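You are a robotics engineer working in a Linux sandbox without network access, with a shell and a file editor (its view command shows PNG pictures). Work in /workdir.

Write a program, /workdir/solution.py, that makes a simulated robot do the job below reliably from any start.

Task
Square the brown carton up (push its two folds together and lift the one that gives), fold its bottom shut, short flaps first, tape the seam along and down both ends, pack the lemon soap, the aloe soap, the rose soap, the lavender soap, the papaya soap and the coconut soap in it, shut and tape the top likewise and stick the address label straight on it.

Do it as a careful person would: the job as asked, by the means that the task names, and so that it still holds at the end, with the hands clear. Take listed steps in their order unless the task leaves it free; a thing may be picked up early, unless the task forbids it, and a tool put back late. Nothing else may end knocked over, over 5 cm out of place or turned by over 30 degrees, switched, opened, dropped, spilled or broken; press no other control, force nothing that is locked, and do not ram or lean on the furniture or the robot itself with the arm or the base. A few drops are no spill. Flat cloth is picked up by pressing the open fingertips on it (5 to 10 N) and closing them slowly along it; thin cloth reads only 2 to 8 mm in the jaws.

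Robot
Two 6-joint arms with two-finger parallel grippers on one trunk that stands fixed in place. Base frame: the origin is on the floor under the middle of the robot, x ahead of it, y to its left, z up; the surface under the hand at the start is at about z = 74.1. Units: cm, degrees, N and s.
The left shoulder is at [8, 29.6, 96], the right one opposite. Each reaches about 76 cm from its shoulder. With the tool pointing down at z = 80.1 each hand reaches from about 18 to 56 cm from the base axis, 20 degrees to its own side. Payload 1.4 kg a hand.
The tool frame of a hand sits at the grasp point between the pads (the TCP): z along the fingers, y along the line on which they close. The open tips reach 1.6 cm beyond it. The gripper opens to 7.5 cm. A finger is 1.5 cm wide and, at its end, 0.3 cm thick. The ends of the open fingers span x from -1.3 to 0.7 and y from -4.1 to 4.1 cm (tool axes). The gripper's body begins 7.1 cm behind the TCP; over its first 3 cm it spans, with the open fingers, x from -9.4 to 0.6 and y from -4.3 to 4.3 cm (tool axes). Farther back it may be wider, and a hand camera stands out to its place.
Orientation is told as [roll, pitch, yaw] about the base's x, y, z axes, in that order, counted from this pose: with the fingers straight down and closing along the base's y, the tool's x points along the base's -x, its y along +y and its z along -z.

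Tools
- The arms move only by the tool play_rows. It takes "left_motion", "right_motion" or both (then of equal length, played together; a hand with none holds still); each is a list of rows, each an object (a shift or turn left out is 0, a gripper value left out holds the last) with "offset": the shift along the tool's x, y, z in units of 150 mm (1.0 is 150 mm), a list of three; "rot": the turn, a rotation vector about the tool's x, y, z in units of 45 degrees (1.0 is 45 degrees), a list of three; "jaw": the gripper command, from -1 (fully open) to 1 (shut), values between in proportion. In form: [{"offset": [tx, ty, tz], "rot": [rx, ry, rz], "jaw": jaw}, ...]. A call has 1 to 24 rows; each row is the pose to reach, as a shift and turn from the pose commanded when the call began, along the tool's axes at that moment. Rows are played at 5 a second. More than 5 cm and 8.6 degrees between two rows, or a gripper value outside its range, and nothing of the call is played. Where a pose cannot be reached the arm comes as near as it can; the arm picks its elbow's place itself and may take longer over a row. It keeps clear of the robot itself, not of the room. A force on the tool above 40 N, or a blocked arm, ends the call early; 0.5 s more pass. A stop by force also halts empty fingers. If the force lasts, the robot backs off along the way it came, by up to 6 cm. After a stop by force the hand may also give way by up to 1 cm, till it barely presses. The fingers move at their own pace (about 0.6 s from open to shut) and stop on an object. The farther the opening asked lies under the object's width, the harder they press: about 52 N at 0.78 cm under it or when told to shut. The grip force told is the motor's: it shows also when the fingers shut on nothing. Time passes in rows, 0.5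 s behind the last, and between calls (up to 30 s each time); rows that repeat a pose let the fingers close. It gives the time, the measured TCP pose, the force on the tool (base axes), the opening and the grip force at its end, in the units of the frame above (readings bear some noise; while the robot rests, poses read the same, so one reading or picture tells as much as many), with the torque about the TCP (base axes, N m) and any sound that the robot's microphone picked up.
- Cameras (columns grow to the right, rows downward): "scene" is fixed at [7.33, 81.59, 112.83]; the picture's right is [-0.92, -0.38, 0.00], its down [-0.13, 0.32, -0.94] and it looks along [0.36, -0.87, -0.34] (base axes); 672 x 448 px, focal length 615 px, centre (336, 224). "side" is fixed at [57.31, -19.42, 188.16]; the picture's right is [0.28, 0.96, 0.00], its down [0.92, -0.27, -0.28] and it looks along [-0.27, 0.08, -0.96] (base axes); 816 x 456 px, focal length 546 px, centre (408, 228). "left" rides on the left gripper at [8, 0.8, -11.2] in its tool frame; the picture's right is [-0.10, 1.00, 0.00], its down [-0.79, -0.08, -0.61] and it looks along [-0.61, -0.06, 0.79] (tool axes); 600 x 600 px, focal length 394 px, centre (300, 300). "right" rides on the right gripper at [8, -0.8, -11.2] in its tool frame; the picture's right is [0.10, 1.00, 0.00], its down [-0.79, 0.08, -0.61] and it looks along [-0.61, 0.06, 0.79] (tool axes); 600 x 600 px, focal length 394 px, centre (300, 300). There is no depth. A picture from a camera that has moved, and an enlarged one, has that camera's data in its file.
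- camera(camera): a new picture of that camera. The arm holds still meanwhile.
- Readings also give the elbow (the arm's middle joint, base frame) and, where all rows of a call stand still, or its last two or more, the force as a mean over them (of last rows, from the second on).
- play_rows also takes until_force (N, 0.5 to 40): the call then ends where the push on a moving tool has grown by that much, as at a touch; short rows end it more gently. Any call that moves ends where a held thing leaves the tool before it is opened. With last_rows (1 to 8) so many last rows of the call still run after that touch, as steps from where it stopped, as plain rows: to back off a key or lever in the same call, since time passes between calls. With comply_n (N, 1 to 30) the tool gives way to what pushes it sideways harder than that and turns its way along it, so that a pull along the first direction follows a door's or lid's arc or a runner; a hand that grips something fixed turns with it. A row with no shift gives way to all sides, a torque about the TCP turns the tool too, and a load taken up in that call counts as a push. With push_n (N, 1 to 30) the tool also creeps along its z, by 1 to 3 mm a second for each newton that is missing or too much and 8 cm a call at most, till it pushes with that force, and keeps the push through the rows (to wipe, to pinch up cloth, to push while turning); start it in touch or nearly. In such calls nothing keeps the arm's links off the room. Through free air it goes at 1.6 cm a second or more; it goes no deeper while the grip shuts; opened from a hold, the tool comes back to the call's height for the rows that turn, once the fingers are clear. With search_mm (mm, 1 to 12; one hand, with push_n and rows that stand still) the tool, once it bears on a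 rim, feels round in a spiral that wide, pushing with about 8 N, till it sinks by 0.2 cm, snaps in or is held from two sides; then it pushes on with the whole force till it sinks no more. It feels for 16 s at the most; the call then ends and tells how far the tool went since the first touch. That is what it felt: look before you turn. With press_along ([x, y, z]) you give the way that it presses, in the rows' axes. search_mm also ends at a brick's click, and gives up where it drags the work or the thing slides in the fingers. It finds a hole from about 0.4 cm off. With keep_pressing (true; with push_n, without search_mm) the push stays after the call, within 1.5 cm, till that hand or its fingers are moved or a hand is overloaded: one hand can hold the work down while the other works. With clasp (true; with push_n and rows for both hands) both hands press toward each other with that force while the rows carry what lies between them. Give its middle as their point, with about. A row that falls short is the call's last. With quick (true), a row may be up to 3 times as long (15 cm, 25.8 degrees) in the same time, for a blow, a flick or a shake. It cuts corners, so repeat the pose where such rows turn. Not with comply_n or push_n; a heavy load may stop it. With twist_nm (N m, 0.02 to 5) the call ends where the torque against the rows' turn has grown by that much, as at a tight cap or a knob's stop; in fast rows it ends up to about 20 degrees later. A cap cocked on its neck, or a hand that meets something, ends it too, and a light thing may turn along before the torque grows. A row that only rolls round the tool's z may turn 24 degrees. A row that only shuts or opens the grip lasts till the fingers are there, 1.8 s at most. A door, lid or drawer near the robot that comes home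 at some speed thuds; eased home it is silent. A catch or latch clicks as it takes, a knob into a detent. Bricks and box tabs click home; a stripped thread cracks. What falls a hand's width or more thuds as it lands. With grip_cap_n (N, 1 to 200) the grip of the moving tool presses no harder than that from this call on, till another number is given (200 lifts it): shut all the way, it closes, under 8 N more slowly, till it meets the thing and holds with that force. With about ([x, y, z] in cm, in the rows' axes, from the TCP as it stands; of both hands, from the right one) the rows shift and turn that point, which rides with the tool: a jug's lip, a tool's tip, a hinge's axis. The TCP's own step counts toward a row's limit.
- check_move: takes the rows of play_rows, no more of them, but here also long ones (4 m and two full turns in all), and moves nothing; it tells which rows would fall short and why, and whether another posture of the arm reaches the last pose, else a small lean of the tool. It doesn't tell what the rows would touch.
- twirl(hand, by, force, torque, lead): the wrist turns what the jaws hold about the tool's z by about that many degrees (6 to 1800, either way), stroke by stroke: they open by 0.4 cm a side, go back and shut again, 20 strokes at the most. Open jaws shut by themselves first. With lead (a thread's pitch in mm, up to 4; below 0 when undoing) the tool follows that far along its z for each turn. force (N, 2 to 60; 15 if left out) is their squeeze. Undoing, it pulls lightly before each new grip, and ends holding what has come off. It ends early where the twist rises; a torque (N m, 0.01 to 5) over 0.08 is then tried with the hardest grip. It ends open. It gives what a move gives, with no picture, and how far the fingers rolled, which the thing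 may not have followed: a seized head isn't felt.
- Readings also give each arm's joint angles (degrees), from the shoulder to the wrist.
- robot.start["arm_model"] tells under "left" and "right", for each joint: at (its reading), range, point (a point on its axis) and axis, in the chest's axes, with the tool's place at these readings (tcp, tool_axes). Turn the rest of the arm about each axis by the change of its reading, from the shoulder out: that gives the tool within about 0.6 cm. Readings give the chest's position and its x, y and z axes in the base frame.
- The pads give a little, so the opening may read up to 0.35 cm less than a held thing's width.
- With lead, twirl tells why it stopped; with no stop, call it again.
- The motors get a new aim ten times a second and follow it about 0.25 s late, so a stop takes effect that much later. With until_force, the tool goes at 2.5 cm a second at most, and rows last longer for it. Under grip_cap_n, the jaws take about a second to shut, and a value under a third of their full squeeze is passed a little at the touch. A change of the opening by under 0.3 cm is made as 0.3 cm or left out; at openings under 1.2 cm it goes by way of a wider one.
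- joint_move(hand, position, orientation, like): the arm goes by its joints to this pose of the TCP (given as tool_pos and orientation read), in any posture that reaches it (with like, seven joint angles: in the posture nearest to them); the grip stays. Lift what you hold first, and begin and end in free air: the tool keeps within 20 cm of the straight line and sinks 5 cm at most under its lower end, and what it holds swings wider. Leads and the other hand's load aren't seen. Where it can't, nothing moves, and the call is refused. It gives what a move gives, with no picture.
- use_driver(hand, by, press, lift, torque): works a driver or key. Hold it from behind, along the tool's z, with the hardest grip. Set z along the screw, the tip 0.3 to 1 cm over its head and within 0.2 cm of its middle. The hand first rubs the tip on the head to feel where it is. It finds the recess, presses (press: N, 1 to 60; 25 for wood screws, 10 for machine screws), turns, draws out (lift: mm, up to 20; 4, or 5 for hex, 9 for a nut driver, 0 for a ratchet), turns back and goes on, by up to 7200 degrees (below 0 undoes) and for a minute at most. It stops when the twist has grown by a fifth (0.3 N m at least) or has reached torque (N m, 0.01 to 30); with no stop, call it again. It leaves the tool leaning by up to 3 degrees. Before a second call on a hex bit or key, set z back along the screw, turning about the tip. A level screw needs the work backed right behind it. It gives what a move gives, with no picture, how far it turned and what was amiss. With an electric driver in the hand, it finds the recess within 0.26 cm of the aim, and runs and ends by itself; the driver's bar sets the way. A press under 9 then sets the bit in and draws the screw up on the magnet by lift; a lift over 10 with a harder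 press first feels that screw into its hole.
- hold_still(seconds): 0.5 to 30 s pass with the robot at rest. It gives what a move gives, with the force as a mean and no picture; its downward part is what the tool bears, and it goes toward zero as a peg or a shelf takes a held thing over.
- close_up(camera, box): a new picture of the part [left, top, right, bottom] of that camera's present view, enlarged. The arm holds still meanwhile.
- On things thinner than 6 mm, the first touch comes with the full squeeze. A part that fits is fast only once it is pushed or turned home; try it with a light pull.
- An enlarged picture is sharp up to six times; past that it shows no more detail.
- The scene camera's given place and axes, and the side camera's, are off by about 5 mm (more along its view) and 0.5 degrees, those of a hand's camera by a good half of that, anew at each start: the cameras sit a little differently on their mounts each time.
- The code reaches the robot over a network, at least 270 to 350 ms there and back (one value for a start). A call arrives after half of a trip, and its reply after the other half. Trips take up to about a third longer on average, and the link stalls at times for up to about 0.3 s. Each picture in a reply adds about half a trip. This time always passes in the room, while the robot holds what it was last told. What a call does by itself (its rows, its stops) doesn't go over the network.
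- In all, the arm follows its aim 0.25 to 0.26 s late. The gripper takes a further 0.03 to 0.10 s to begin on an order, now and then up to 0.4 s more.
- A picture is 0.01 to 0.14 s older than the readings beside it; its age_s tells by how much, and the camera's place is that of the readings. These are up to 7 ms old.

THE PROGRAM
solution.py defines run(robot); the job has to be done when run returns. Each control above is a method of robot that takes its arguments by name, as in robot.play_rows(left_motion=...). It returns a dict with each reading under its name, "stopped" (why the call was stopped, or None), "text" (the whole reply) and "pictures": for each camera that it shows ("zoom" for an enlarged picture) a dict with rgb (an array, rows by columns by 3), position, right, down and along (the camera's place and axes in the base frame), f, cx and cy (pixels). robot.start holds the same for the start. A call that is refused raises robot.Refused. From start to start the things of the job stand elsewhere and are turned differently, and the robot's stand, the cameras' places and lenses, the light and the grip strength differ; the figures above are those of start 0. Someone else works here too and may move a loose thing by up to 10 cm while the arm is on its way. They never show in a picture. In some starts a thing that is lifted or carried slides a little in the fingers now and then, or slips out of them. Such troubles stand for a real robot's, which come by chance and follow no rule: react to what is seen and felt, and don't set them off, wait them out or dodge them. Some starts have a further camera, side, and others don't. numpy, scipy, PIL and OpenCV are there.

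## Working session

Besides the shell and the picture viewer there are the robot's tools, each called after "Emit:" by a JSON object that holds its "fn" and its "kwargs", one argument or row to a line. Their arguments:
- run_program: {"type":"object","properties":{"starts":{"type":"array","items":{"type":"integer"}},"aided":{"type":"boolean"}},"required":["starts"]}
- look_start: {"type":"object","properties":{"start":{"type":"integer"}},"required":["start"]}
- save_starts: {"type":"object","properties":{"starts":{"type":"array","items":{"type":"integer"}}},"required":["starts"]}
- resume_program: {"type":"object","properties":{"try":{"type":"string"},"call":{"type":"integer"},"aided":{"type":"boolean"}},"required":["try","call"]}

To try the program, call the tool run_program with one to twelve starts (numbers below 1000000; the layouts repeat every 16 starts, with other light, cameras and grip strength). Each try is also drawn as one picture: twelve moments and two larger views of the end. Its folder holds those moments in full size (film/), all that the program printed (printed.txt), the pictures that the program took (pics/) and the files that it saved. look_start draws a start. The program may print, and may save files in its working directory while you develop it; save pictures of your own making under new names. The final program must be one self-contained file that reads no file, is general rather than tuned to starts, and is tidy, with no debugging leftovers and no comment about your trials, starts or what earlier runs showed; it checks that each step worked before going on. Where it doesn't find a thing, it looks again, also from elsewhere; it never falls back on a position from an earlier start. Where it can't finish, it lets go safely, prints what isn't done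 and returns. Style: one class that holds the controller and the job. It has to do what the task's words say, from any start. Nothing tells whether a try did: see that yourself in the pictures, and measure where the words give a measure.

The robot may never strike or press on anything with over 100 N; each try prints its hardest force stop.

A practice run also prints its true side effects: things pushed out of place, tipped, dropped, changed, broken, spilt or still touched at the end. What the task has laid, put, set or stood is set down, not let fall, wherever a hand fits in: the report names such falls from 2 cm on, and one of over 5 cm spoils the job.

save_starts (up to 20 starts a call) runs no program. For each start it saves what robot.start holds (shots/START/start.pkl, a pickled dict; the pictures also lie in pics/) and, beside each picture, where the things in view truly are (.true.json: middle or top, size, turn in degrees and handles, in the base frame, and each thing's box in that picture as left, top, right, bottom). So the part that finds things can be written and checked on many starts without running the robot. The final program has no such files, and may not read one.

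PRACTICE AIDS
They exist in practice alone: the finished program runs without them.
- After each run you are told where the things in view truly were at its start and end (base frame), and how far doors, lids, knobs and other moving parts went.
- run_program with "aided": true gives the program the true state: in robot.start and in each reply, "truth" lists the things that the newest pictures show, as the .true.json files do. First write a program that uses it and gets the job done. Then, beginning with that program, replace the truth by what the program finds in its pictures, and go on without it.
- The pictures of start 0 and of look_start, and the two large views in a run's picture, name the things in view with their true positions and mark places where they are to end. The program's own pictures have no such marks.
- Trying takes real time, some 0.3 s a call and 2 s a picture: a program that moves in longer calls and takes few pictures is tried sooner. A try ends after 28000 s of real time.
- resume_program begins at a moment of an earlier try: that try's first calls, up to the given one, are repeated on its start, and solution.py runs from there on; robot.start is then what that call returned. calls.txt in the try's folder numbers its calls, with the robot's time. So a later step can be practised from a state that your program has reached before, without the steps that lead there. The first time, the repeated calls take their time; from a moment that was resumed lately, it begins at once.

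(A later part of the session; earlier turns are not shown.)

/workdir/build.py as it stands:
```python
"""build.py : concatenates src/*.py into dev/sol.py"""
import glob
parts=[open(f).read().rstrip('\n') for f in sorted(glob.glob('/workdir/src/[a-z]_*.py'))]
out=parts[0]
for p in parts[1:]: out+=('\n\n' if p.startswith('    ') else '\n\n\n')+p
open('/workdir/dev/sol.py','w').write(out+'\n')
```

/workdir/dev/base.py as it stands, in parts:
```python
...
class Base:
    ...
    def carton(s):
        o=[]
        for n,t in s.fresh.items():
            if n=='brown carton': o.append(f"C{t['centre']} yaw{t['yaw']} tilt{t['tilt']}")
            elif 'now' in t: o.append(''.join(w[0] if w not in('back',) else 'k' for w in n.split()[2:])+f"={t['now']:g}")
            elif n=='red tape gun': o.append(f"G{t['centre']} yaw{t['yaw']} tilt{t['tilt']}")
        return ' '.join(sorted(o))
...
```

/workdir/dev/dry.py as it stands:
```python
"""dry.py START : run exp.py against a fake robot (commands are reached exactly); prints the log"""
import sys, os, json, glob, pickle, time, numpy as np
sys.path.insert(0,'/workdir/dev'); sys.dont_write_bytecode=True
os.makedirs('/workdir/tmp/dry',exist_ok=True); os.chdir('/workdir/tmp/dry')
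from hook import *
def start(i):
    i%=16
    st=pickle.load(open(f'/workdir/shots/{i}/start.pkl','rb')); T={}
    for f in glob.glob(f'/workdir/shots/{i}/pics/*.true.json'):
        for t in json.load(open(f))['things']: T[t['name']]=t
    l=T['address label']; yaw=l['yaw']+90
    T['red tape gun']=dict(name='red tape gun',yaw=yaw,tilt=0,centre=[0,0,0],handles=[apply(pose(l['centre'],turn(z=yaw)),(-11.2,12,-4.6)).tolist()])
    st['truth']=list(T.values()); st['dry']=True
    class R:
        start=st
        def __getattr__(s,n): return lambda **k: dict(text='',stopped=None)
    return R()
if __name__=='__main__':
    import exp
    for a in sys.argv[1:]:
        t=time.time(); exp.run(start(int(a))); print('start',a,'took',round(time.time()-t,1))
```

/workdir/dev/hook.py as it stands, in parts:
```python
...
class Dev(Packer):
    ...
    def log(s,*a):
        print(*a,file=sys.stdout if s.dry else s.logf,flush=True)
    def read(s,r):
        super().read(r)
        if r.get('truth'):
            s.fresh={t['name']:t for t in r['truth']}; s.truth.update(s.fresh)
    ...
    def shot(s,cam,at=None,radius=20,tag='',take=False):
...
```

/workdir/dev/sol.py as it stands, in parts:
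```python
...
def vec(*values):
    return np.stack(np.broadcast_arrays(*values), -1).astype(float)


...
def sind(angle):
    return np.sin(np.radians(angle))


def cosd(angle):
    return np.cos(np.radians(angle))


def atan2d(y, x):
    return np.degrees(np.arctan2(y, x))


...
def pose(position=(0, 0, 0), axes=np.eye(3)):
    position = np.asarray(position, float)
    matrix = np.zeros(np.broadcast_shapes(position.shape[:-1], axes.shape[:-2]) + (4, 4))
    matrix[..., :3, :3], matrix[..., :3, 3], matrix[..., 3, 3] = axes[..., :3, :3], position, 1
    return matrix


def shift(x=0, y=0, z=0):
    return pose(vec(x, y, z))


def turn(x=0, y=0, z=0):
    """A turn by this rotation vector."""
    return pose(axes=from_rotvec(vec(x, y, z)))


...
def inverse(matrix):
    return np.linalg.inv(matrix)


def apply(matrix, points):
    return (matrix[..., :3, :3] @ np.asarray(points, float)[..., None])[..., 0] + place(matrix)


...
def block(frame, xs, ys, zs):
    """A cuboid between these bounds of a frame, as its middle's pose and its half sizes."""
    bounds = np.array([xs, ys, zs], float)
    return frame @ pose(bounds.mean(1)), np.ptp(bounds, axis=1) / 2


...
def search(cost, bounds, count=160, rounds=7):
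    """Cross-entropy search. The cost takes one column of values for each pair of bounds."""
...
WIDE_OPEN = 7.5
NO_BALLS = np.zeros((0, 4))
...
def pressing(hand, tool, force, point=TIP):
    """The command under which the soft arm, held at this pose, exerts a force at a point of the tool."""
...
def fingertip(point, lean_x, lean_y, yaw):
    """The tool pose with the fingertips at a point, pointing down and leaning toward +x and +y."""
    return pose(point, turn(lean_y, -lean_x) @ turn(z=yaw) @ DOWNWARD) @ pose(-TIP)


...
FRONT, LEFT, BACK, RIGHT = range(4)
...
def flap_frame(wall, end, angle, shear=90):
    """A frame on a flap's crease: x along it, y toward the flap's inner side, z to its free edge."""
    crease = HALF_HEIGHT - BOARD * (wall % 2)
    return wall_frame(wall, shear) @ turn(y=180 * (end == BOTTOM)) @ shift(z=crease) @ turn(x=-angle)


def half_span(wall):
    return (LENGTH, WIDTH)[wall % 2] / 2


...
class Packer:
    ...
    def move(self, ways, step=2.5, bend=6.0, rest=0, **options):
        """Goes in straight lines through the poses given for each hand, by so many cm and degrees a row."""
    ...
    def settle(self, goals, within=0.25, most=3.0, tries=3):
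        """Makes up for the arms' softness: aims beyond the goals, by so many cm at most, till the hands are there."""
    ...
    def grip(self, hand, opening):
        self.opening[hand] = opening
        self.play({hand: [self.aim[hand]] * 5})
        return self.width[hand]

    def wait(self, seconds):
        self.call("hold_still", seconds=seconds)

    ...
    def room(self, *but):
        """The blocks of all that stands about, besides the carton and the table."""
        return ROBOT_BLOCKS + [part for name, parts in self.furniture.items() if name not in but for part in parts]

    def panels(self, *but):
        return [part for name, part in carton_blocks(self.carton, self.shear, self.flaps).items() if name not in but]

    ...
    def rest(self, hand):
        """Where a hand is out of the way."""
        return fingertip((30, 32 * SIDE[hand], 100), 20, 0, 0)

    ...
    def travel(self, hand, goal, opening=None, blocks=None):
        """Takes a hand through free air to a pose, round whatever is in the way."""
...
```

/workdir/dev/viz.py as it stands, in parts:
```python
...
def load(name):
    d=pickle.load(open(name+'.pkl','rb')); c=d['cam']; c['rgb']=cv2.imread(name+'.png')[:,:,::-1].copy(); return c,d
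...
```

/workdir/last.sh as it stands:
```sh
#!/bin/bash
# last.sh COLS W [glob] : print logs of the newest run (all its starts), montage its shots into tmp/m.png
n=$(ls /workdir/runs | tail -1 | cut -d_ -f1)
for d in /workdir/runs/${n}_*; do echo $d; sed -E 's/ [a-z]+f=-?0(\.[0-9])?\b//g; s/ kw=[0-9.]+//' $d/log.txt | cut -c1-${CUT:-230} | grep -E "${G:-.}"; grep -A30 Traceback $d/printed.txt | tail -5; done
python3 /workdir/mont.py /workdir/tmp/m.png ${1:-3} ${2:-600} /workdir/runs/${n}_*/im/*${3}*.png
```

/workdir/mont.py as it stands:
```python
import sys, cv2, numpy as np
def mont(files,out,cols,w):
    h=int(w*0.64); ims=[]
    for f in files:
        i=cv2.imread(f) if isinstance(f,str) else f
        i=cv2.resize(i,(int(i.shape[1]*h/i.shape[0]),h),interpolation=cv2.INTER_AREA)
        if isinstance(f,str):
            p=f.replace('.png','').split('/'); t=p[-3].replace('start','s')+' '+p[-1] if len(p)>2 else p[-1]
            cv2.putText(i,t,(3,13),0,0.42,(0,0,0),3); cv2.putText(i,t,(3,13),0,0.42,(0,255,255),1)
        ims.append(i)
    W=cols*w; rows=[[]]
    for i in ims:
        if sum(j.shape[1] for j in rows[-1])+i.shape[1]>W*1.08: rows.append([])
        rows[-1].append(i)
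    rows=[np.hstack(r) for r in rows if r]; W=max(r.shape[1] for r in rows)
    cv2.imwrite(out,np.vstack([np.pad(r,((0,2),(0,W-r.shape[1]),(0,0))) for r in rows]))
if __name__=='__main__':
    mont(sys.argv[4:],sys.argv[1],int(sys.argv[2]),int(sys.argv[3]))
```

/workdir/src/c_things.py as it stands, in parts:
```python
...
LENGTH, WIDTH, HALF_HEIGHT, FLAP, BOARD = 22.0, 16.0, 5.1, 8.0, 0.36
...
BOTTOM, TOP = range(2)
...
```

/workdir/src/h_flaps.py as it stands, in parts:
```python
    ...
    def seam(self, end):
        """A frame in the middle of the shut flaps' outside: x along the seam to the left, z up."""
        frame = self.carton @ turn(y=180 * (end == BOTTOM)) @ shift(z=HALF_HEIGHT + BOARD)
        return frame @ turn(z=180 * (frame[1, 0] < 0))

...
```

Emit:
{"fn": "resume_program", "kwargs": {
  "try": "046_start9",
  "call": 252,
  "aided": true
}}

```text
start 9: the program ran to its end; ended at 601 s after 21 calls; force stops 0; side effects: none; picture: runs/047_start9/film.png
truly, at the start (base frame, cm): brown carton middle [39.3, -3.3, 74.2], turned -87.0 degrees; lemon soap middle [47.9, 20.5, 76.7], turned 42.0 degrees; brown carton inside top [34.9, -3.5, 82.4], turned -87.0 degrees; aloe soap middle [54.1, 26.2, 76.7], turned 42.0 degrees; rose soap middle [40.7, 28.4, 76.7], turned 42.0 degrees; lavender soap middle [46.9, 34.0, 76.7], turned 42.0 degrees; papaya soap middle [33.5, 36.3, 76.7], turned 42.0 degrees; coconut soap middle [39.7, 41.9, 76.7], turned 42.0 degrees; address label middle [46.0, -53.9, 82.6], turned -87.0 degrees; brown carton left bottom flap middle [30.4, -0.7, 74.9], turned to 0.0 degrees (shut 90.0, open 0.0); brown carton front bottom flap middle [30.2, -3.7, 74.2], turned to 0.0 degrees (shut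 90.0, open 0.0); soap board middle [44.2, 30.8, 74.6], turned 42.0 degrees; brown carton left wall middle [39.2, -0.2, 74.9], turned to 2.0 degrees (shut 90.0, open 0.0); brown carton back bottom flap middle [31.1, -19.7, 75.2], turned to 0.0 degrees (shut 90.0, open 0.0); brown carton left top flap middle [47.9, 0.2, 74.9], turned to 0.0 degrees (shut 90.0, open 0.0); brown carton back wall middle [40.2, -19.2, 75.2], turned to 178.0 degrees (shut 90.0, open 0.0)
truly, at the end (base frame, cm): brown carton middle [43.7, -1.4, 79.3], turned -82.0 degrees; lemon soap middle [47.9, 20.5, 76.7], turned 42.0 degrees; brown carton inside top [35.5, -2.5, 74.9], turned -82.0 degrees; aloe soap middle [54.1, 26.2, 76.7], turned 42.0 degrees; rose soap middle [40.7, 28.4, 76.7], turned 42.0 degrees; lavender soap middle [46.9, 34.0, 76.7], turned 42.0 degrees; papaya soap middle [33.5, 36.3, 76.7], turned 42.0 degrees; coconut soap middle [39.7, 41.9, 76.7], turned 42.0 degrees; address label middle [46.1, -53.9, 82.6], turned -87.0 degrees; brown carton left top flap middle [34.6, 5.0, 85.9], turned to 63.5 degrees (shut 90.0, open 0.0); brown carton front top flap middle [43.7, -1.4, 88.4], turned to 1.4 degrees (shut 90.0, open 0.0); brown carton back top flap middle [27.6, -3.5, 88.6], turned to 1.2 degrees (shut 90.0, open 0.0); brown carton left wall middle [34.1, 8.6, 79.4], turned to 90.2 degrees (shut 90.0, open 0.0); brown carton right top flap middle [36.6, -9.8, 85.6], turned to 67.9 degrees (shut 90.0, open 0.0); brown carton left bottom flap middle [34.6, 4.6, 74.8], turned to 91.1 degrees (shut 90.0, open 0.0); brown carton back wall middle [27.5, -3.5, 79.5], turned to 89.8 degrees (shut 90.0, open 0.0)
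truly, parts that move: brown carton left bottom flap turns from 90 (shut) to 0 (open) degrees: 0 at the start, 0 to 94 on the way, 91.1 at the end; brown carton front bottom flap turns from 90 (shut) to 0 (open) degrees: 0 at the start, 0 to 90.2 on the way, 90 at the end; brown carton left wall turns from 90 (shut) to 0 (open) degrees: 2 at the start, 2 to 90.6 on the way, 90.2 at the end; brown carton back bottom flap turns from 90 (shut) to 0 (open) degrees: 0 at the start, 0 to 89.4 on the way, 89.4 at the end; brown carton left top flap turns from 90 (shut) to 0 (open) degrees: 0 at the start, 0 to 107.2 on the way, 63.5 at the end; brown carton back wall turns from 90 (shut) to 0 (open) degrees: 178 at the start, 89.4 to 178 on the way, 89.8 at the end; brown carton right wall turns from 90 (shut) to 0 (open) degrees: 90.6 at the start, 90.5 to 90.6 on the way, 90.6 at the end; brown carton right top flap turns from 90 (shut) to 0 (open) degrees: 0 at the start, 0 to 113.3 on the way, 67.9 at the end
```

```bash
cd /workdir && CUT=200 G='shot|flap' ./last.sh 3 500
```

```text
/workdir/runs/047_start9
#257 shot scene : C[36.8 -2.5 79.4] u97 z[-0.   0.8 57.3] sh91 bot[? 91 ? 90] top[0 19 1 23] 
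#259 shot scene : C[36.8 -2.5 79.4] u97 z[ 0.   0.7 57.3] sh91 bot[? 91 ? 90] top[0 107 1 113] 
#263 shot side free: C[36.8 -2.5 79.3] u97 z[ 0.4  0.6 57.3] sh91 bot[? 91 ? ?] top[0 64 1 68] 
#264 t583 travel<take_flap |L [44. 6.1 95.8] e[-0.2 -0.2 0.2] F[-2 1 -1] w6.0 
#265 t584 take_flap<bend_flap |L [44. 6. 90.8] e[-0.1 -0.3 0.2] F[1 -1 0] w6.0 
#266 t587 grip<take_flap |L [44.1 6. 90.8] e[-0.1 -0.2 0.2] F[1 0 1] w0.3 
#267 t590 bend_flap<run |L [40.9 5.4 92.3] e[0.8 -0.4 3. ] F[-1 2 17] w1.7 
#268 shot scene bent: C[35.7 -2.4 80.5] u94 z[ 0.2 -9.7 56.5] sh90 bot[90 91 ? ?] top[6 64 1 68] 
#270 t597 bend_flap<run |L [41.7 5.7 92. ] e[-0.1 -0.3 1.8] F[-1 1 10] w0.8 
#271 t599 grip<leave_flap |L [41.6 5.8 90.4] e[-0.1 0.2 -1.7] F[-1 0 2] w3.9 
#272 t600 leave_flap<bend_flap |L [40. 7.1 95.9] e[0.3 0.2 -2.5] F[0 1 0] w3.9 
#273 shot side free: C[35.6 -2.4 79.4] u98 z[ 0.4  0.6 57.3] sh90 bot[? 91 ? ?] top[1 64 1 68] 
```

View /workdir/tmp/m.png

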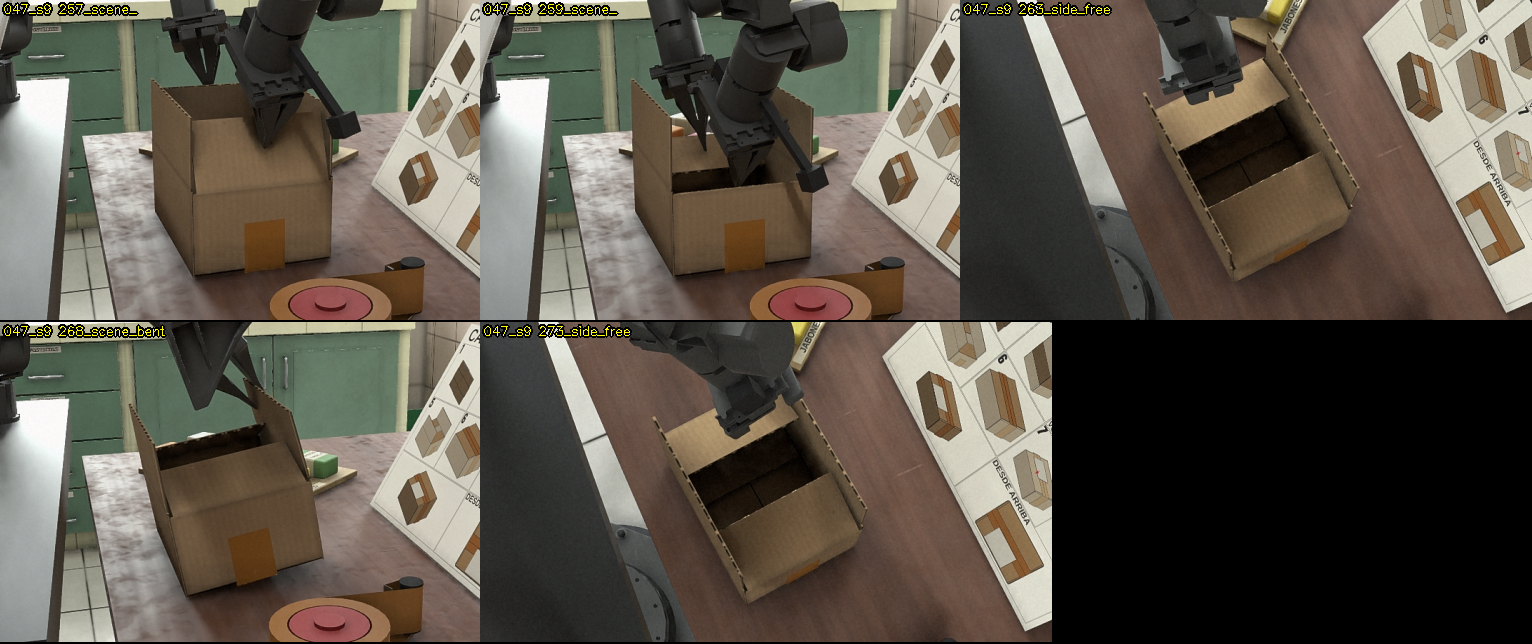

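```bash
cd /workdir
cat > src/k_soaps.py <<'E'
    # Soaps

    def plan_carry(self, name, goal, blocks):
        """The best grip on a soap for taking it to a goal, the tool's pose there, and their risk."""
        soap, half = self.furniture[name][0]
        board = block(soap, (-20, 20), (-20, 20), (-9, -half[2]))

        def ends(along, lean, side, flip, pitch, roll, turned):
            grasp = turn(z=180 * (flip > 0)) @ fingertip(vec(along, 0, 1 - half[2] + np.abs(lean) / 60), lean, 0, 0)
            tilted = goal @ shift(z=half[0] * np.abs(sind(pitch)) + half[1] * np.abs(sind(roll))) @ turn(roll, pitch)
            return soap @ turn(x=side) @ grasp, tilted @ turn(z=180 * (turned > 0)) @ grasp

        def cost(*values):
            pick, put = ends(*values)
            lifts = shift(z=np.array([0, 5]))
            sizes = np.abs(vec(*values))[:, 0]
            return (self.risk("left", lifts @ pick, self.room(*SOAPS) + self.panels(), [board], clear=1.5)
                    + self.risk("left", lifts @ put, blocks, clear=1.5) + (sizes / [4, 40, 10, 99, 9, 14, 99]).__pow__(2).sum(-1))

        bounds = [(-size, size) for size in (half[0] - 1.5, 42, 15, 1, 15, 12, 1)]
        values, risk = search(cost, bounds, 300)
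        self.log('carry', name, values, round(risk, 1))
        return *ends(*values), risk

    def pack(self, name, slot):
        soap, half = self.furniture[name][0]
        floor = self.carton @ turn(z=180 * (self.carton[1, 0] < 0)) @ shift(z=BOARD - HALF_HEIGHT)
        row, column = divmod(slot, 2)
        along = (half[0] + 1.2 - LENGTH / 2, 3 * half[0] + 1.9 - LENGTH / 2, 1.5 - half[0])[row]
        goal = floor @ shift(along, (half[1] + 0.9) * (2 * column - 1), half[2] * (1, 1, 3)[row])
        self.opening["left"] = 2 * half[1]
        pick, put, risk = self.plan_carry(name, goal, self.room(*SOAPS) + self.panels())
        self.travel("left", shift(z=7) @ pick, WIDE_OPEN)
        self.settle({"left": shift(z=7) @ pick}, tries=1)
        self.move({"left": shift(z=-7) @ self.aim["left"]}, step=1.5)
        self.settle({"left": pick}, tries=1)
        self.grip("left", 0)
        del self.furniture[name]
        self.move({"left": shift(z=7) @ pick})
        self.load["left"] = np.c_[apply(inverse(pick) @ soap, vec([-2, 2], 0, 0)), [2.8, 2.8]]
        self.travel("left", shift(z=10) @ put)
        self.settle({"left": shift(z=10) @ put}, tries=1)
        self.shot('left')
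        self.move({"left": shift(z=-10) @ self.aim["left"]}, step=1.2)
        self.settle({"left": put}, tries=1)
        self.shot('scene')
        self.grip("left", 2 * half[1] + 0.8)
        self.load["left"] = NO_BALLS
        self.move({"left": shift(z=10) @ put})
        self.shot('left', take=True)
E
python3 - <<'E'
p='/workdir/src/c_things.py'; t=open(p).read()
t+='''

SOAPS = ("lemon", "aloe", "rose", "lavender", "papaya", "coconut")
'''
open(p,'w').write(t)
E
cat > dev/exp.py <<'E'
from hook import *
def run(robot):
    s=Dev(robot,('046_start9',252)); end=TOP
    del s.furniture['soaps']
    for n in SOAPS:
        t=s.truth[n+' soap']; s.furniture[n]=[(pose(t['centre'],turn(z=t['yaw']+90)),np.array(t['size'])[[1,0,2]]/2)]
    s.travel('right',s.rest('right'))
    for i,n in enumerate(SOAPS):
        s.pack(n,i)
        t=s.truth[n+' soap']; s.log('SOAP',n,apply(inverse(s.carton),t['centre']),t['yaw'],t['tilt'],t['size'])
    s.travel('left',s.rest('left')); s.shot('side')
E
python3 dev/dry.py 9 | grep -E "carry|margin|took|Error|travel<pack"
```

```text
carry lemon [  1.5  38.1  -0.3   0.9   2.3 -10.8  -1. ] 2.1
#254 t0 travel<pack |L [48.1 20.3 84.9] q[7. 23. 112. 14. 66. -34.] 
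#259 t0 travel<pack |L [40.5 -8.2 88. ] q[45. 32. 94. 16. 73. -36.] 
carry aloe [ 1.3 36.9 -0.6  0.4  2.1 11.5 -0.8] 2.2
#266 t0 travel<pack |L [54.1 26.1 84.9] q[-1. 35. 92. 26. 63. -43.] 
#271 t0 travel<pack |L [34.5 -8.7 88.1] q[45. 34. 88. 30. 59. -26.] 
carry rose [-1.4 12.4  1.3  0.1 -0.8 -9.8 -0.2] 3.3
#278 t0 travel<pack |L [39.3 30. 84.9] q[1. 19. 112. 42. 80. -47.] 
#282 t0 travel<pack |L [39.3 2. 87.9] q[44. 32. 86. 47. 89. -41.] 
carry lavender [-1.9  9.3 -0.7  0.4  0.3 10.7 -0.5] 3.5
#289 t0 travel<pack |L [45.2 35.8 84.9] q[-6. 32. 92. 49. 83. -54.] 
#293 t0 travel<pack |L [33.3 1.8 87.9] q[44. 37. 79. 64. 75. -39.] 
carry papaya [ -2.1   0.4   0.5   0.5  -2.7 -10.5  -0.3] 1.6
#300 t0 travel<pack |L [31.9 38.1 84.8] q[-10. 12. 122. 46. 89. -58.] 
#304 t0 travel<pack |L [39.8 -1.6 91. ] q[49. 53. 45. 78. 99. -34.] 
carry coconut [-0.4  6.5 -0.8  0.8 -1.3 11.7 -0.7] 1.9
#311 t0 travel<pack |L [39.1 42.6 84.9] q[-17. 24. 105. 47. 84. -65.] 
  !! margin left 0.4 [ 48.6  55.   40.   87.6  76.9 -34.3]
#316 t0 travel<pack |L [34. -3.8 91. ] q[49. 55. 40. 88. 77. -34.] 
  !! margin left 0.4 [ 48.6  55.   40.   87.6  76.9 -34.3]
start 9 took 8.8
```

```bash
cd /workdir && python3 - <<'E'
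p='/workdir/src/k_soaps.py'; t=open(p).read()
t=t.replace('''self.room(*SOAPS) + self.panels(), [board], clear=1.5)
''','''self.room(*SOAPS) + self.panels(), [board] + self.room(name), clear=1.5)
''').replace('np.array([0, 5])','np.array([0, 7])').replace('z=10','z=7').replace('z=-10','z=-7').replace('[4, 40, 10','[4, 25, 10')
open(p,'w').write(t)
E
python3 dev/dry.py 9 | grep -E "carry|margin|took|Error"
```

```text
carry lemon [ 0.8 30.5 -0.4  0.6  5.  -8.4 -0.5] 3.2
carry aloe [-2.1 15.4  0.4  0.9  2.3  9.2 -0.7] 3.3
carry rose [ -0.8  12.1   0.3   0.4   2.3 -10.3  -0.2] 3.4
carry lavender [-1.9  9.4 -0.4  0.1  0.7 10.6 -0.3] 3.6
carry papaya [-1.5  1.3  0.9  0.6 -0.9 -9.3 -0.9] 1.5
carry coconut [-0.1  5.2 -0.8  0.5  2.  10.8 -0.9] 1.8
start 9 took 9.9
```

Emit:
{"fn": "resume_program", "kwargs": {
  "try": "046_start9",
  "call": 252,
  "aided": true
}}

```text
start 9: the program ran to its end; ended at 734 s after 95 calls; force stops 0; side effects: lavender soap was let fall 3 cm into its place; picture: runs/048_start9/film.png
truly, at the start (base frame, cm): brown carton middle [39.3, -3.3, 74.2], turned -87.0 degrees; lemon soap middle [47.9, 20.5, 76.7], turned 42.0 degrees; brown carton inside top [34.9, -3.5, 82.4], turned -87.0 degrees; aloe soap middle [54.1, 26.2, 76.7], turned 42.0 degrees; rose soap middle [40.7, 28.4, 76.7], turned 42.0 degrees; lavender soap middle [46.9, 34.0, 76.7], turned 42.0 degrees; papaya soap middle [33.5, 36.3, 76.7], turned 42.0 degrees; coconut soap middle [39.7, 41.9, 76.7], turned 42.0 degrees; address label middle [46.0, -53.9, 82.6], turned -87.0 degrees; brown carton left bottom flap middle [30.4, -0.7, 74.9], turned to 0.0 degrees (shut 90.0, open 0.0); brown carton front bottom flap middle [30.2, -3.7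, 74.2], turned to 0.0 degrees (shut 90.0, open 0.0); soap board middle [44.2, 30.8, 74.6], turned 42.0 degrees; brown carton left wall middle [39.2, -0.2, 74.9], turned to 2.0 degrees (shut 90.0, open 0.0); brown carton back bottom flap middle [31.1, -19.7, 75.2], turned to 0.0 degrees (shut 90.0, open 0.0); brown carton left top flap middle [47.9, 0.2, 74.9], turned to 0.0 degrees (shut 90.0, open 0.0); brown carton back wall middle [40.2, -19.2, 75.2], turned to 178.0 degrees (shut 90.0, open 0.0)
truly, at the end (base frame, cm): brown carton middle [45.5, -1.6, 79.3], turned -83.0 degrees; lemon soap middle [42.4, -7.8, 76.3], turned 3.0 degrees; brown carton inside top [37.4, -2.6, 74.9], turned -83.0 degrees; aloe soap middle [34.7, -8.9, 76.3], turned 7.0 degrees; rose soap middle [42.6, -0.4, 76.1], turned 3.0 degrees; lavender soap middle [33.5, -1.2, 76.2], turned 3.0 degrees; papaya soap middle [41.7, -5.3, 79.2], turned 8.0 degrees; coconut soap middle [34.5, -6.1, 79.3], turned 9.0 degrees; address label middle [46.1, -53.9, 82.6], turned -87.0 degrees; brown carton right top flap middle [38.9, -14.0, 88.1], turned to -5.7 degrees (shut 90.0, open 0.0); red tape gun middle [38.8, -39.7, 78.0], turned 62.0 degrees; brown carton left top flap middle [36.1, 8.6, 88.1], turned to -0.7 degrees (shut 90.0, open 0.0); brown carton right wall middle [38.8, -13.6, 79.3], turned to 90.6 degrees (shut 90.0, open 0.0); soap board middle [44.2, 30.8, 74.6], turned 42.0 degrees; brown carton back top flap middle [29.2, -3.4, 88.5], turned to -1.5 degrees (shut 90.0, open 0.0); brown carton left wall middle [36.0, 8.6, 79.3], turned to 90.6 degrees (shut 90.0, open 0.0)
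truly, parts that move: brown carton left bottom flap turns from 90 (shut) to 0 (open) degrees: 0 at the start, 0 to 91.3 on the way, 89.7 at the end; brown carton front bottom flap turns from 90 (shut) to 0 (open) degrees: 0 at the start, 0 to 90.1 on the way, 89.9 at the end; brown carton left wall turns from 90 (shut) to 0 (open) degrees: 2 at the start, 2 to 90.6 on the way, 90.6 at the end; brown carton back bottom flap turns from 90 (shut) to 0 (open) degrees: 0 at the start, 0 to 89.6 on the way, 89.6 at the end; brown carton left top flap turns from 90 (shut) to 0 (open) degrees: 0 at the start, -6.8 to 0.1 on the way, -0.7 at the end; brown carton back wall turns from 90 (shut) to 0 (open) degrees: 178 at the start, 89.4 to 178 on the way, 89.4 at the end; brown carton right wall turns from 90 (shut) to 0 (open) degrees: 90.6 at the start, 90.6 to 90.6 on the way, 90.6 at the end; brown carton right top flap turns from 90 (shut) to 0 (open) degrees: 0 at the start, -16.1 to 0 on the way, -5.7 at the end
```

```bash
cd /workdir && CUT=200 G='SOAP|shot scene|grip<' ./last.sh 6 300
```

```text
/workdir/runs/048_start9
#258 t555 grip<pack |L [47.6 20.6 77.7] e[0.2 0.2 0.3] F[-1 0 0] w4.7 
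#266 shot scene : C[36.6 -3.9 79.5] u96 z[ 0.1  0.7 57.3] sh91 bot[90 ? 89 90] top[0 ? ? -1] 
#267 t575 grip<pack |L [40.8 -7.7 78.1] e[-0. -0.1 0.3] F[0 0 0] w5.5 
SOAP lemon [-5.1 -3.8 -3.1] 6.0 1 [4.7, 7.3, 3.0]
#275 t592 grip<pack |L [52.2 28.3 77.8] e[0.3 -0.1 0.7] F[0 0 3] w4.8 
#282 shot scene : C[37.9 -4.  79.5] u97 z[ 0.1 -0.9 57.3] sh91 bot[90 90 89 90] top[? ? -2 ?] 
#283 t606 grip<pack |L [34.1 -7.5 78.2] e[0.8 0. 0.8] F[1 0 1] w5.5 
SOAP aloe [-6.3  4.  -3.1] 4.0 1 [4.7, 7.3, 3.0]
#289 t620 grip<pack |L [39.4 29.8 77.8] e[0.2 0.1 0.4] F[-1 0 1] w4.8 
#296 shot scene : C[36.5 -4.1 79.5] u98 z[-0.3  0.9 57.3] sh91 bot[90 90 89 90] top[-1 -1 ? ?] 
#297 t634 grip<pack |L [40.7 0.5 80.8] e[1.7 0.8 5.9] F[-5 0 23] w5.5 
SOAP rose [ 2.3 -5.1 -1.8] 7.0 25 [4.7, 7.3, 3.0]
#305 t651 grip<pack |L [45.4 35.8 77.7] e[0.2 0.1 0.6] F[0 0 0] w4.7 
#312 shot scene : C[37.7 -2.1 79.4] u99 z[-0.  -0.6 57.3] sh91 bot[90 90 89 ?] top[? -6 -2 ?] 
#313 t666 grip<pack |L [33.4 1.8 80.7] e[1.3 3.1 5.5] F[3 1 27] w5.5 
SOAP lavender [ 2.2  3.9 -3.2] 7.0 5 [4.7, 7.3, 3.0]
#320 t681 grip<pack |L [32.2 37.5 77.7] e[0.1 0.1 0.2] F[0 0 1] w4.7 
#327 shot scene : C[37.  -2.4 79.5] u99 z[ 0.3  0.5 57.3] sh91 bot[90 90 90 90] top[-1 ? ? ?] 
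#328 t696 grip<pack |L [40.9 -2.5 80.9] e[-0.1 -0.5 0.6] F[0 0 1] w5.5 
SOAP papaya [-3.  -3.7 -0.2] 10.0 1 [4.7, 7.3, 3.0]
#335 t710 grip<pack |L [39.1 42.2 77.5] e[-0. 0.1 0.2] F[0 0 0] w4.7 
#342 shot scene : C[38.4 -2.5 79.4] u95 z[ 0.1 -0.5 57.3] sh91 bot[90 90 90 90] top[? ? -2 ?] 
#343 t726 grip<pack |L [33.9 -3.9 79.3] e[1.3 -0.6 0.8] F[2 0 2] w5.5 
SOAP coconut [-3.2  3.3 -0.1] 9.0 1 [4.7, 7.3, 3.0]
```

View /workdir/tmp/m.png

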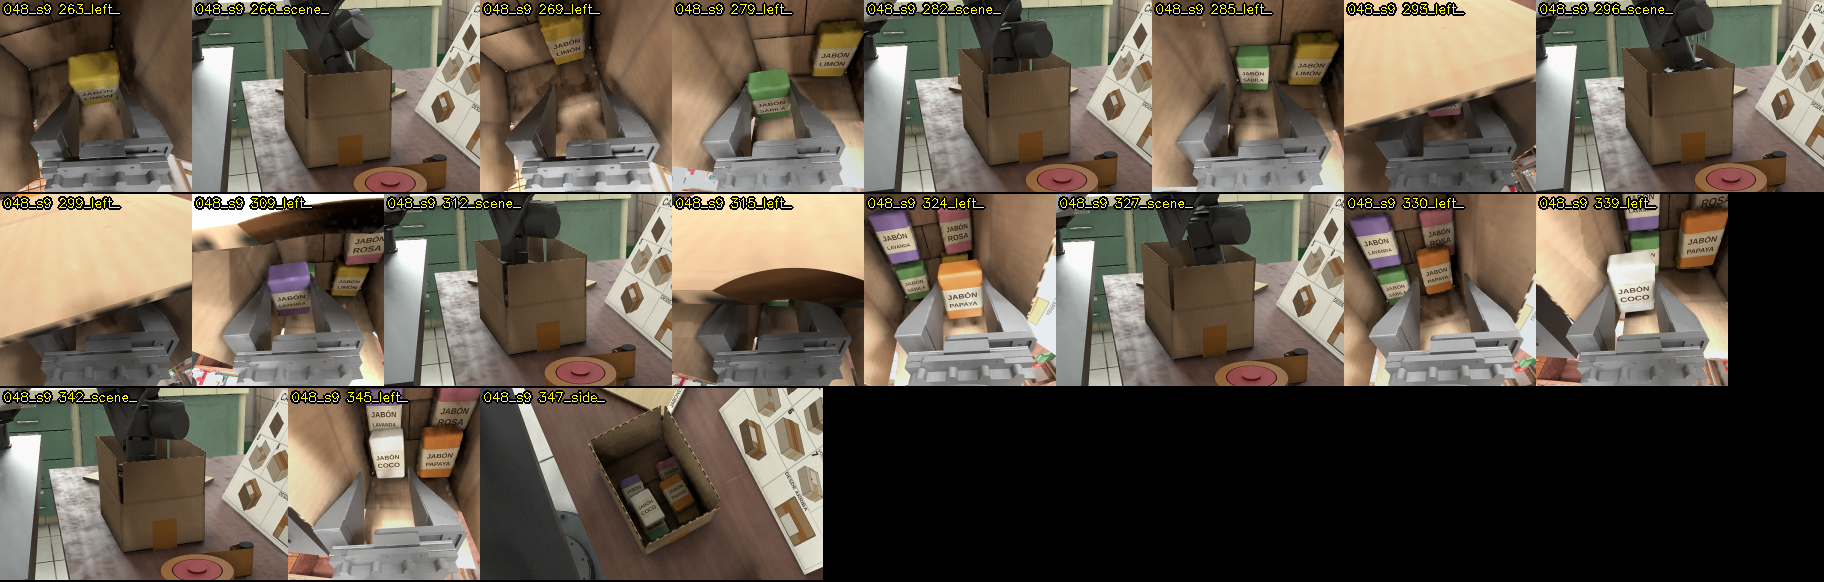

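```bash
cd /workdir
cat > dev/exp.py <<'E'
from hook import *
def run(robot):
    s=Dev(robot,('048_start9',347)); end=TOP
    s.opening.update(left=0, right=0)
    S=s.seam(TOP)
    def way(hand,wall,along,track,lx,ly,yaw,gain=1):
        crease = s.carton @ flap_frame(wall, end, 0, s.shear)
        inward,up=np.array(track,float).T
        tools=fingertip(apply(crease,vec(along,inward,up)),lx,ly,yaw)
        angle = atan2d(inward, up) + 5
        force = gain*np.interp(angle, [0, 15, 40, 150], [0, 1.2,1.6, 3]) * half_span(wall) / np.hypot(inward, up)
        return tools,pressing(hand, tools, vec(0, force * cosd(angle), -force * sind(angle)) @ crease[:3, :3].T)
    tr=[(-2.5, 6), (-.4, 6), (1,5.8), (3, 5), (4.6, 3), (5.3, 0), (5, -1.5)]
    L,l=way('left',LEFT,0,tr+[(4,-3),(2.5,-4.2)],4,-25,-50,1.3)
    R,r=way('right',RIGHT,-4.5,tr+[(4.8,-1.8)]*2,-5,35,68,1.3)
    s.travel('right',R[0]); s.travel('left',L[0]); s.settle({'left':L[0],'right':R[0]})
    s.move({'left':l,'right':r},step=1.2); s.shot('side')
    s.wait(30)
    s.move({'left':[*L[:4:-1],shift(z=9)@L[4]]}); s.shot('side',take=True)
    L,l=way('left',FRONT,5,tr[:-1],-5,-25,-50,1.3)
    s.travel('left',L[0]); s.settle({'left':L[0]})
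    s.move({'left':l[:4]},step=1.2); s.shot('scene')
    s.move({'left':l[4:]},step=1.2); s.shot('scene',take=True)
    s.move({'right':[R[-1],shift(y=-3,z=10)@R[-1]]}); s.shot('scene',take=True)
    R,r=way('right',BACK,5,tr[:-1],20,25,45,1.3)
    s.travel('right',R[0]); s.settle({'right':R[0]})
    s.move({'right':r[:4]},step=1.2); s.shot('scene')
    s.move({'right':r[4:]},step=1.2); s.shot('scene',take=True)
    s.wait(5)
    s.move({'right':[R[-1],shift(y=-3,z=10)@R[-1]],'left':[L[-1],shift(y=3,z=10)@L[-1]]}); s.shot('scene',take=True)
E
python3 dev/dry.py 9 | cut -c1-150
```

```text
#348 t0 travel<run |R [34.7 -17.6 91.3] q[11. 13. 107. 57. 55. -56.] 
#349 t0 travel<run |L [35.6 11.8 91.5] q[24. 13. 105. 47. 69. -23.] 
#350 t0 run |L [34.1 10.5 79.6] q[30. 29. 113. 30. 76. -17.] |R [33.1 -12.1 82.1] q[23. 22. 118. 33. 60. -42.] 
#352 hold_still 
#353 t0 run |L [36.3 4.7 97.5] q[34. 20. 83. 59. 72. -13.] 
  !! margin left 1.5 [ 25.3  61.6  26.5  85.2  65.3 -23.2]
#355 t0 travel<run |L [47.3 4.5 91.8] q[25. 62. 27. 85. 65. -23.] 
  !! margin left 1.5 [ 25.3  61.6  26.5  85.2  65.3 -23.2]
#356 t0 run |L [39.7 4.1 90.1] q[30. 43. 66. 68. 65. -19.] 
#358 t0 run |L [39.4 4.6 84. ] q[31. 41. 82. 50. 69. -18.] 
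#360 t0 run |R [33.8 -13.3 93.5] q[19. 11. 105. 57. 55. -47.] 
#362 t0 travel<run |R [27. -9.5 91.8] q[42. -12. 133. 28. 85. -2.] 
#363 t0 run |R [33.7 -8.9 90.9] q[35. -0. 125. 22. 84. -8.] 
#365 t0 run |R [32.2 -10.3 83.6] q[34. 10. 129. 17. 81. -9.] 
#367 hold_still 
#368 t0 run |R [34.6 -11.6 95.7] q[29. -3. 115. 38. 78. -13.] |L [39.5 6.6 95.8] q[27. 33. 68. 71. 66. -21.] 
start 9 took 1.9
```

```bash
cd /workdir && sed -i "s/tr\[:-1\],-5,-25,-50/tr[:-1],5,-30,-50/" dev/exp.py && python3 dev/dry.py 9 | grep -E "margin|took"
```

```text
start 9 took 1.7
```

Emit:
{"fn": "resume_program", "kwargs": {
  "try": "048_start9",
  "call": 347,
  "aided": true
}}

```text
start 9: the program ran to its end; ended at 815 s after 25 calls; force stops 0; side effects: none; picture: runs/049_start9/film.png
truly, at the start (base frame, cm): brown carton middle [39.3, -3.3, 74.2], turned -87.0 degrees; lemon soap middle [47.9, 20.5, 76.7], turned 42.0 degrees; brown carton inside top [34.9, -3.5, 82.4], turned -87.0 degrees; aloe soap middle [54.1, 26.2, 76.7], turned 42.0 degrees; rose soap middle [40.7, 28.4, 76.7], turned 42.0 degrees; lavender soap middle [46.9, 34.0, 76.7], turned 42.0 degrees; papaya soap middle [33.5, 36.3, 76.7], turned 42.0 degrees; coconut soap middle [39.7, 41.9, 76.7], turned 42.0 degrees; address label middle [46.0, -53.9, 82.6], turned -87.0 degrees; brown carton left bottom flap middle [30.4, -0.7, 74.9], turned to 0.0 degrees (shut 90.0, open 0.0); brown carton front bottom flap middle [30.2, -3.7, 74.2], turned to 0.0 degrees (shut 90.0, open 0.0); soap board middle [44.2, 30.8, 74.6], turned 42.0 degrees; brown carton left wall middle [39.2, -0.2, 74.9], turned to 2.0 degrees (shut 90.0, open 0.0); brown carton back bottom flap middle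 [31.1, -19.7, 75.2], turned to 0.0 degrees (shut 90.0, open 0.0); brown carton left top flap middle [47.9, 0.2, 74.9], turned to 0.0 degrees (shut 90.0, open 0.0); brown carton back wall middle [40.2, -19.2, 75.2], turned to 178.0 degrees (shut 90.0, open 0.0)
truly, at the end (base frame, cm): brown carton middle [42.0, 2.2, 79.3], turned -51.0 degrees; lemon soap middle [42.9, -5.3, 76.2], turned 28.0 degrees; brown carton inside top [35.7, -2.9, 74.8], turned -51.0 degrees; aloe soap middle [36.6, -10.1, 76.2], turned 37.0 degrees; rose soap middle [39.2, 1.6, 76.1], turned 39.0 degrees; lavender soap middle [31.5, -3.4, 76.2], turned 36.0 degrees; papaya soap middle [40.4, -2.7, 79.2], turned 43.0 degrees; coconut soap middle [35.2, -7.7, 79.2], turned 40.0 degrees; address label middle [46.1, -53.9, 82.6], turned -87.0 degrees; brown carton front top flap middle [41.5, 1.8, 88.4], turned to 8.8 degrees (shut 90.0, open 0.0); brown carton back top flap middle [30.1, -7.3, 88.3], turned to 15.5 degrees (shut 90.0, open 0.0); brown carton right top flap middle [40.2, -8.4, 84.7], turned to 78.8 degrees (shut 90.0, open 0.0); brown carton left top flap middle [31.1, 2.6, 84.3], turned to 84.4 degrees (shut 90.0, open 0.0); brown carton back wall middle [29.2, -8.0, 79.3], turned to 89.6 degrees (shut 90.0, open 0.0); brown carton right wall middle [42.6, -11.6, 79.3], turned to 90.4 degrees (shut 90.0, open 0.0); brown carton left wall middle [28.6, 5.8, 79.3], turned to 90.4 degrees (shut 90.0, open 0.0)
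truly, parts that move: brown carton left bottom flap turns from 90 (shut) to 0 (open) degrees: 0 at the start, 0 to 91.3 on the way, 89.7 at the end; brown carton front bottom flap turns from 90 (shut) to 0 (open) degrees: 0 at the start, 0 to 90.1 on the way, 89.9 at the end; brown carton left wall turns from 90 (shut) to 0 (open) degrees: 2 at the start, 2 to 90.6 on the way, 90.4 at the end; brown carton back bottom flap turns from 90 (shut) to 0 (open) degrees: 0 at the start, 0 to 89.9 on the way, 89.9 at the end; brown carton left top flap turns from 90 (shut) to 0 (open) degrees: 0 at the start, -12.2 to 139.1 on the way, 84.4 at the end; brown carton back wall turns from 90 (shut) to 0 (open) degrees: 178 at the start, 89.4 to 178 on the way, 89.6 at the end; brown carton right wall turns from 90 (shut) to 0 (open) degrees: 90.6 at the start, 90.3 to 90.6 on the way, 90.4 at the end; brown carton right top flap turns from 90 (shut) to 0 (open) degrees: 0 at the start, -17.3 to 112.4 on the way, 78.8 at the end
```

```bash
cd /workdir && CUT=200 G='shot| run' ./last.sh 4 420
```

```text
/workdir/runs/049_start9
#351 t746 run<run |L [36.1 6.6 82. ] e[1.9 -3.9 2.4] F[-1 -5 7] w0.0 |R [34. -10.1 84.4] e[0.9 2. 2.3] F[0 2 8] w0.0 
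#352 shot side : C[37.4 -2.2 79.3] u95 z[ 0.3 -0.3 57.3] sh91 bot[? 90 ? ?] top[? 139 -2 112] 
#354 t781 run<run |L [36.2 4.8 96.8] e[-0.1 0. -0.7] F[-1 0 0] w0.0 
#355 shot side : C[37.4 -2.2 79.3] u95 z[-0.3  0.2 57.3] sh90 bot[? ? 90 90] top[? 84 -2 112] 
#358 t789 run<run |L [40.8 4.8 89.9] e[1.6 0.3 0.5] F[3 0 2] w0.0 
#359 shot scene : C[34.9 -2.8 79.3] u109 z[-0.3 -0.1 57.3] sh90 bot[? ? ? 90] top[9 84 -2 112] 
#360 t792 run<run |L [41.2 4.8 86.2] e[2.6 -0.5 2.7] F[2 3 12] w0.0 
#361 shot scene : C[34.9 -2.8 79.3] u109 z[-0.3  0.  57.3] sh90 bot[? ? ? 90] top[20 84 -2 112] 
#362 t795 run<run |R [33.4 -13.1 93. ] e[-0.4 0.2 -0.5] F[0 0 0] w0.0 
#363 shot scene : C[34.9 -2.8 79.3] u109 z[ 0.1 -0.3 57.3] sh90 bot[90 ? ? ?] top[20 84 -2 84] 
#366 t803 run<run |R [29.2 -10.7 89.8] e[-3.1 -1. -1. ] F[-8 -4 4] w0.0 
#367 shot scene : C[34.9 -2.8 79.2] u109 z[ 0.3 -0.2 57.3] sh90 bot[90 ? ? ?] top[20 84 19 84] 
#368 t806 run<run |R [28.3 -11. 85.7] e[-2.6 -0.1 2.2] F[-9 -6 23] w0.0 
#369 shot scene : C[35.1 -2.9 79.2] u110 z[ 0.  -0.  57.3] sh90 bot[? ? ? ?] top[20 86 32 84] 
#371 t815 run<run |R [33. -12.2 94.8] e[-0.2 -0. -0.7] F[0 -1 -1] w0.0 |L [39.2 6.9 94.7] e[-0.2 0. -0.8] F[-1 0 -1] w0.0 
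#372 shot scene : C[35.6 -2.9 79.2] u129 z[ 0.   0.  57.3] sh90 bot[? ? ? ?] top[9 84 16 79] 
```

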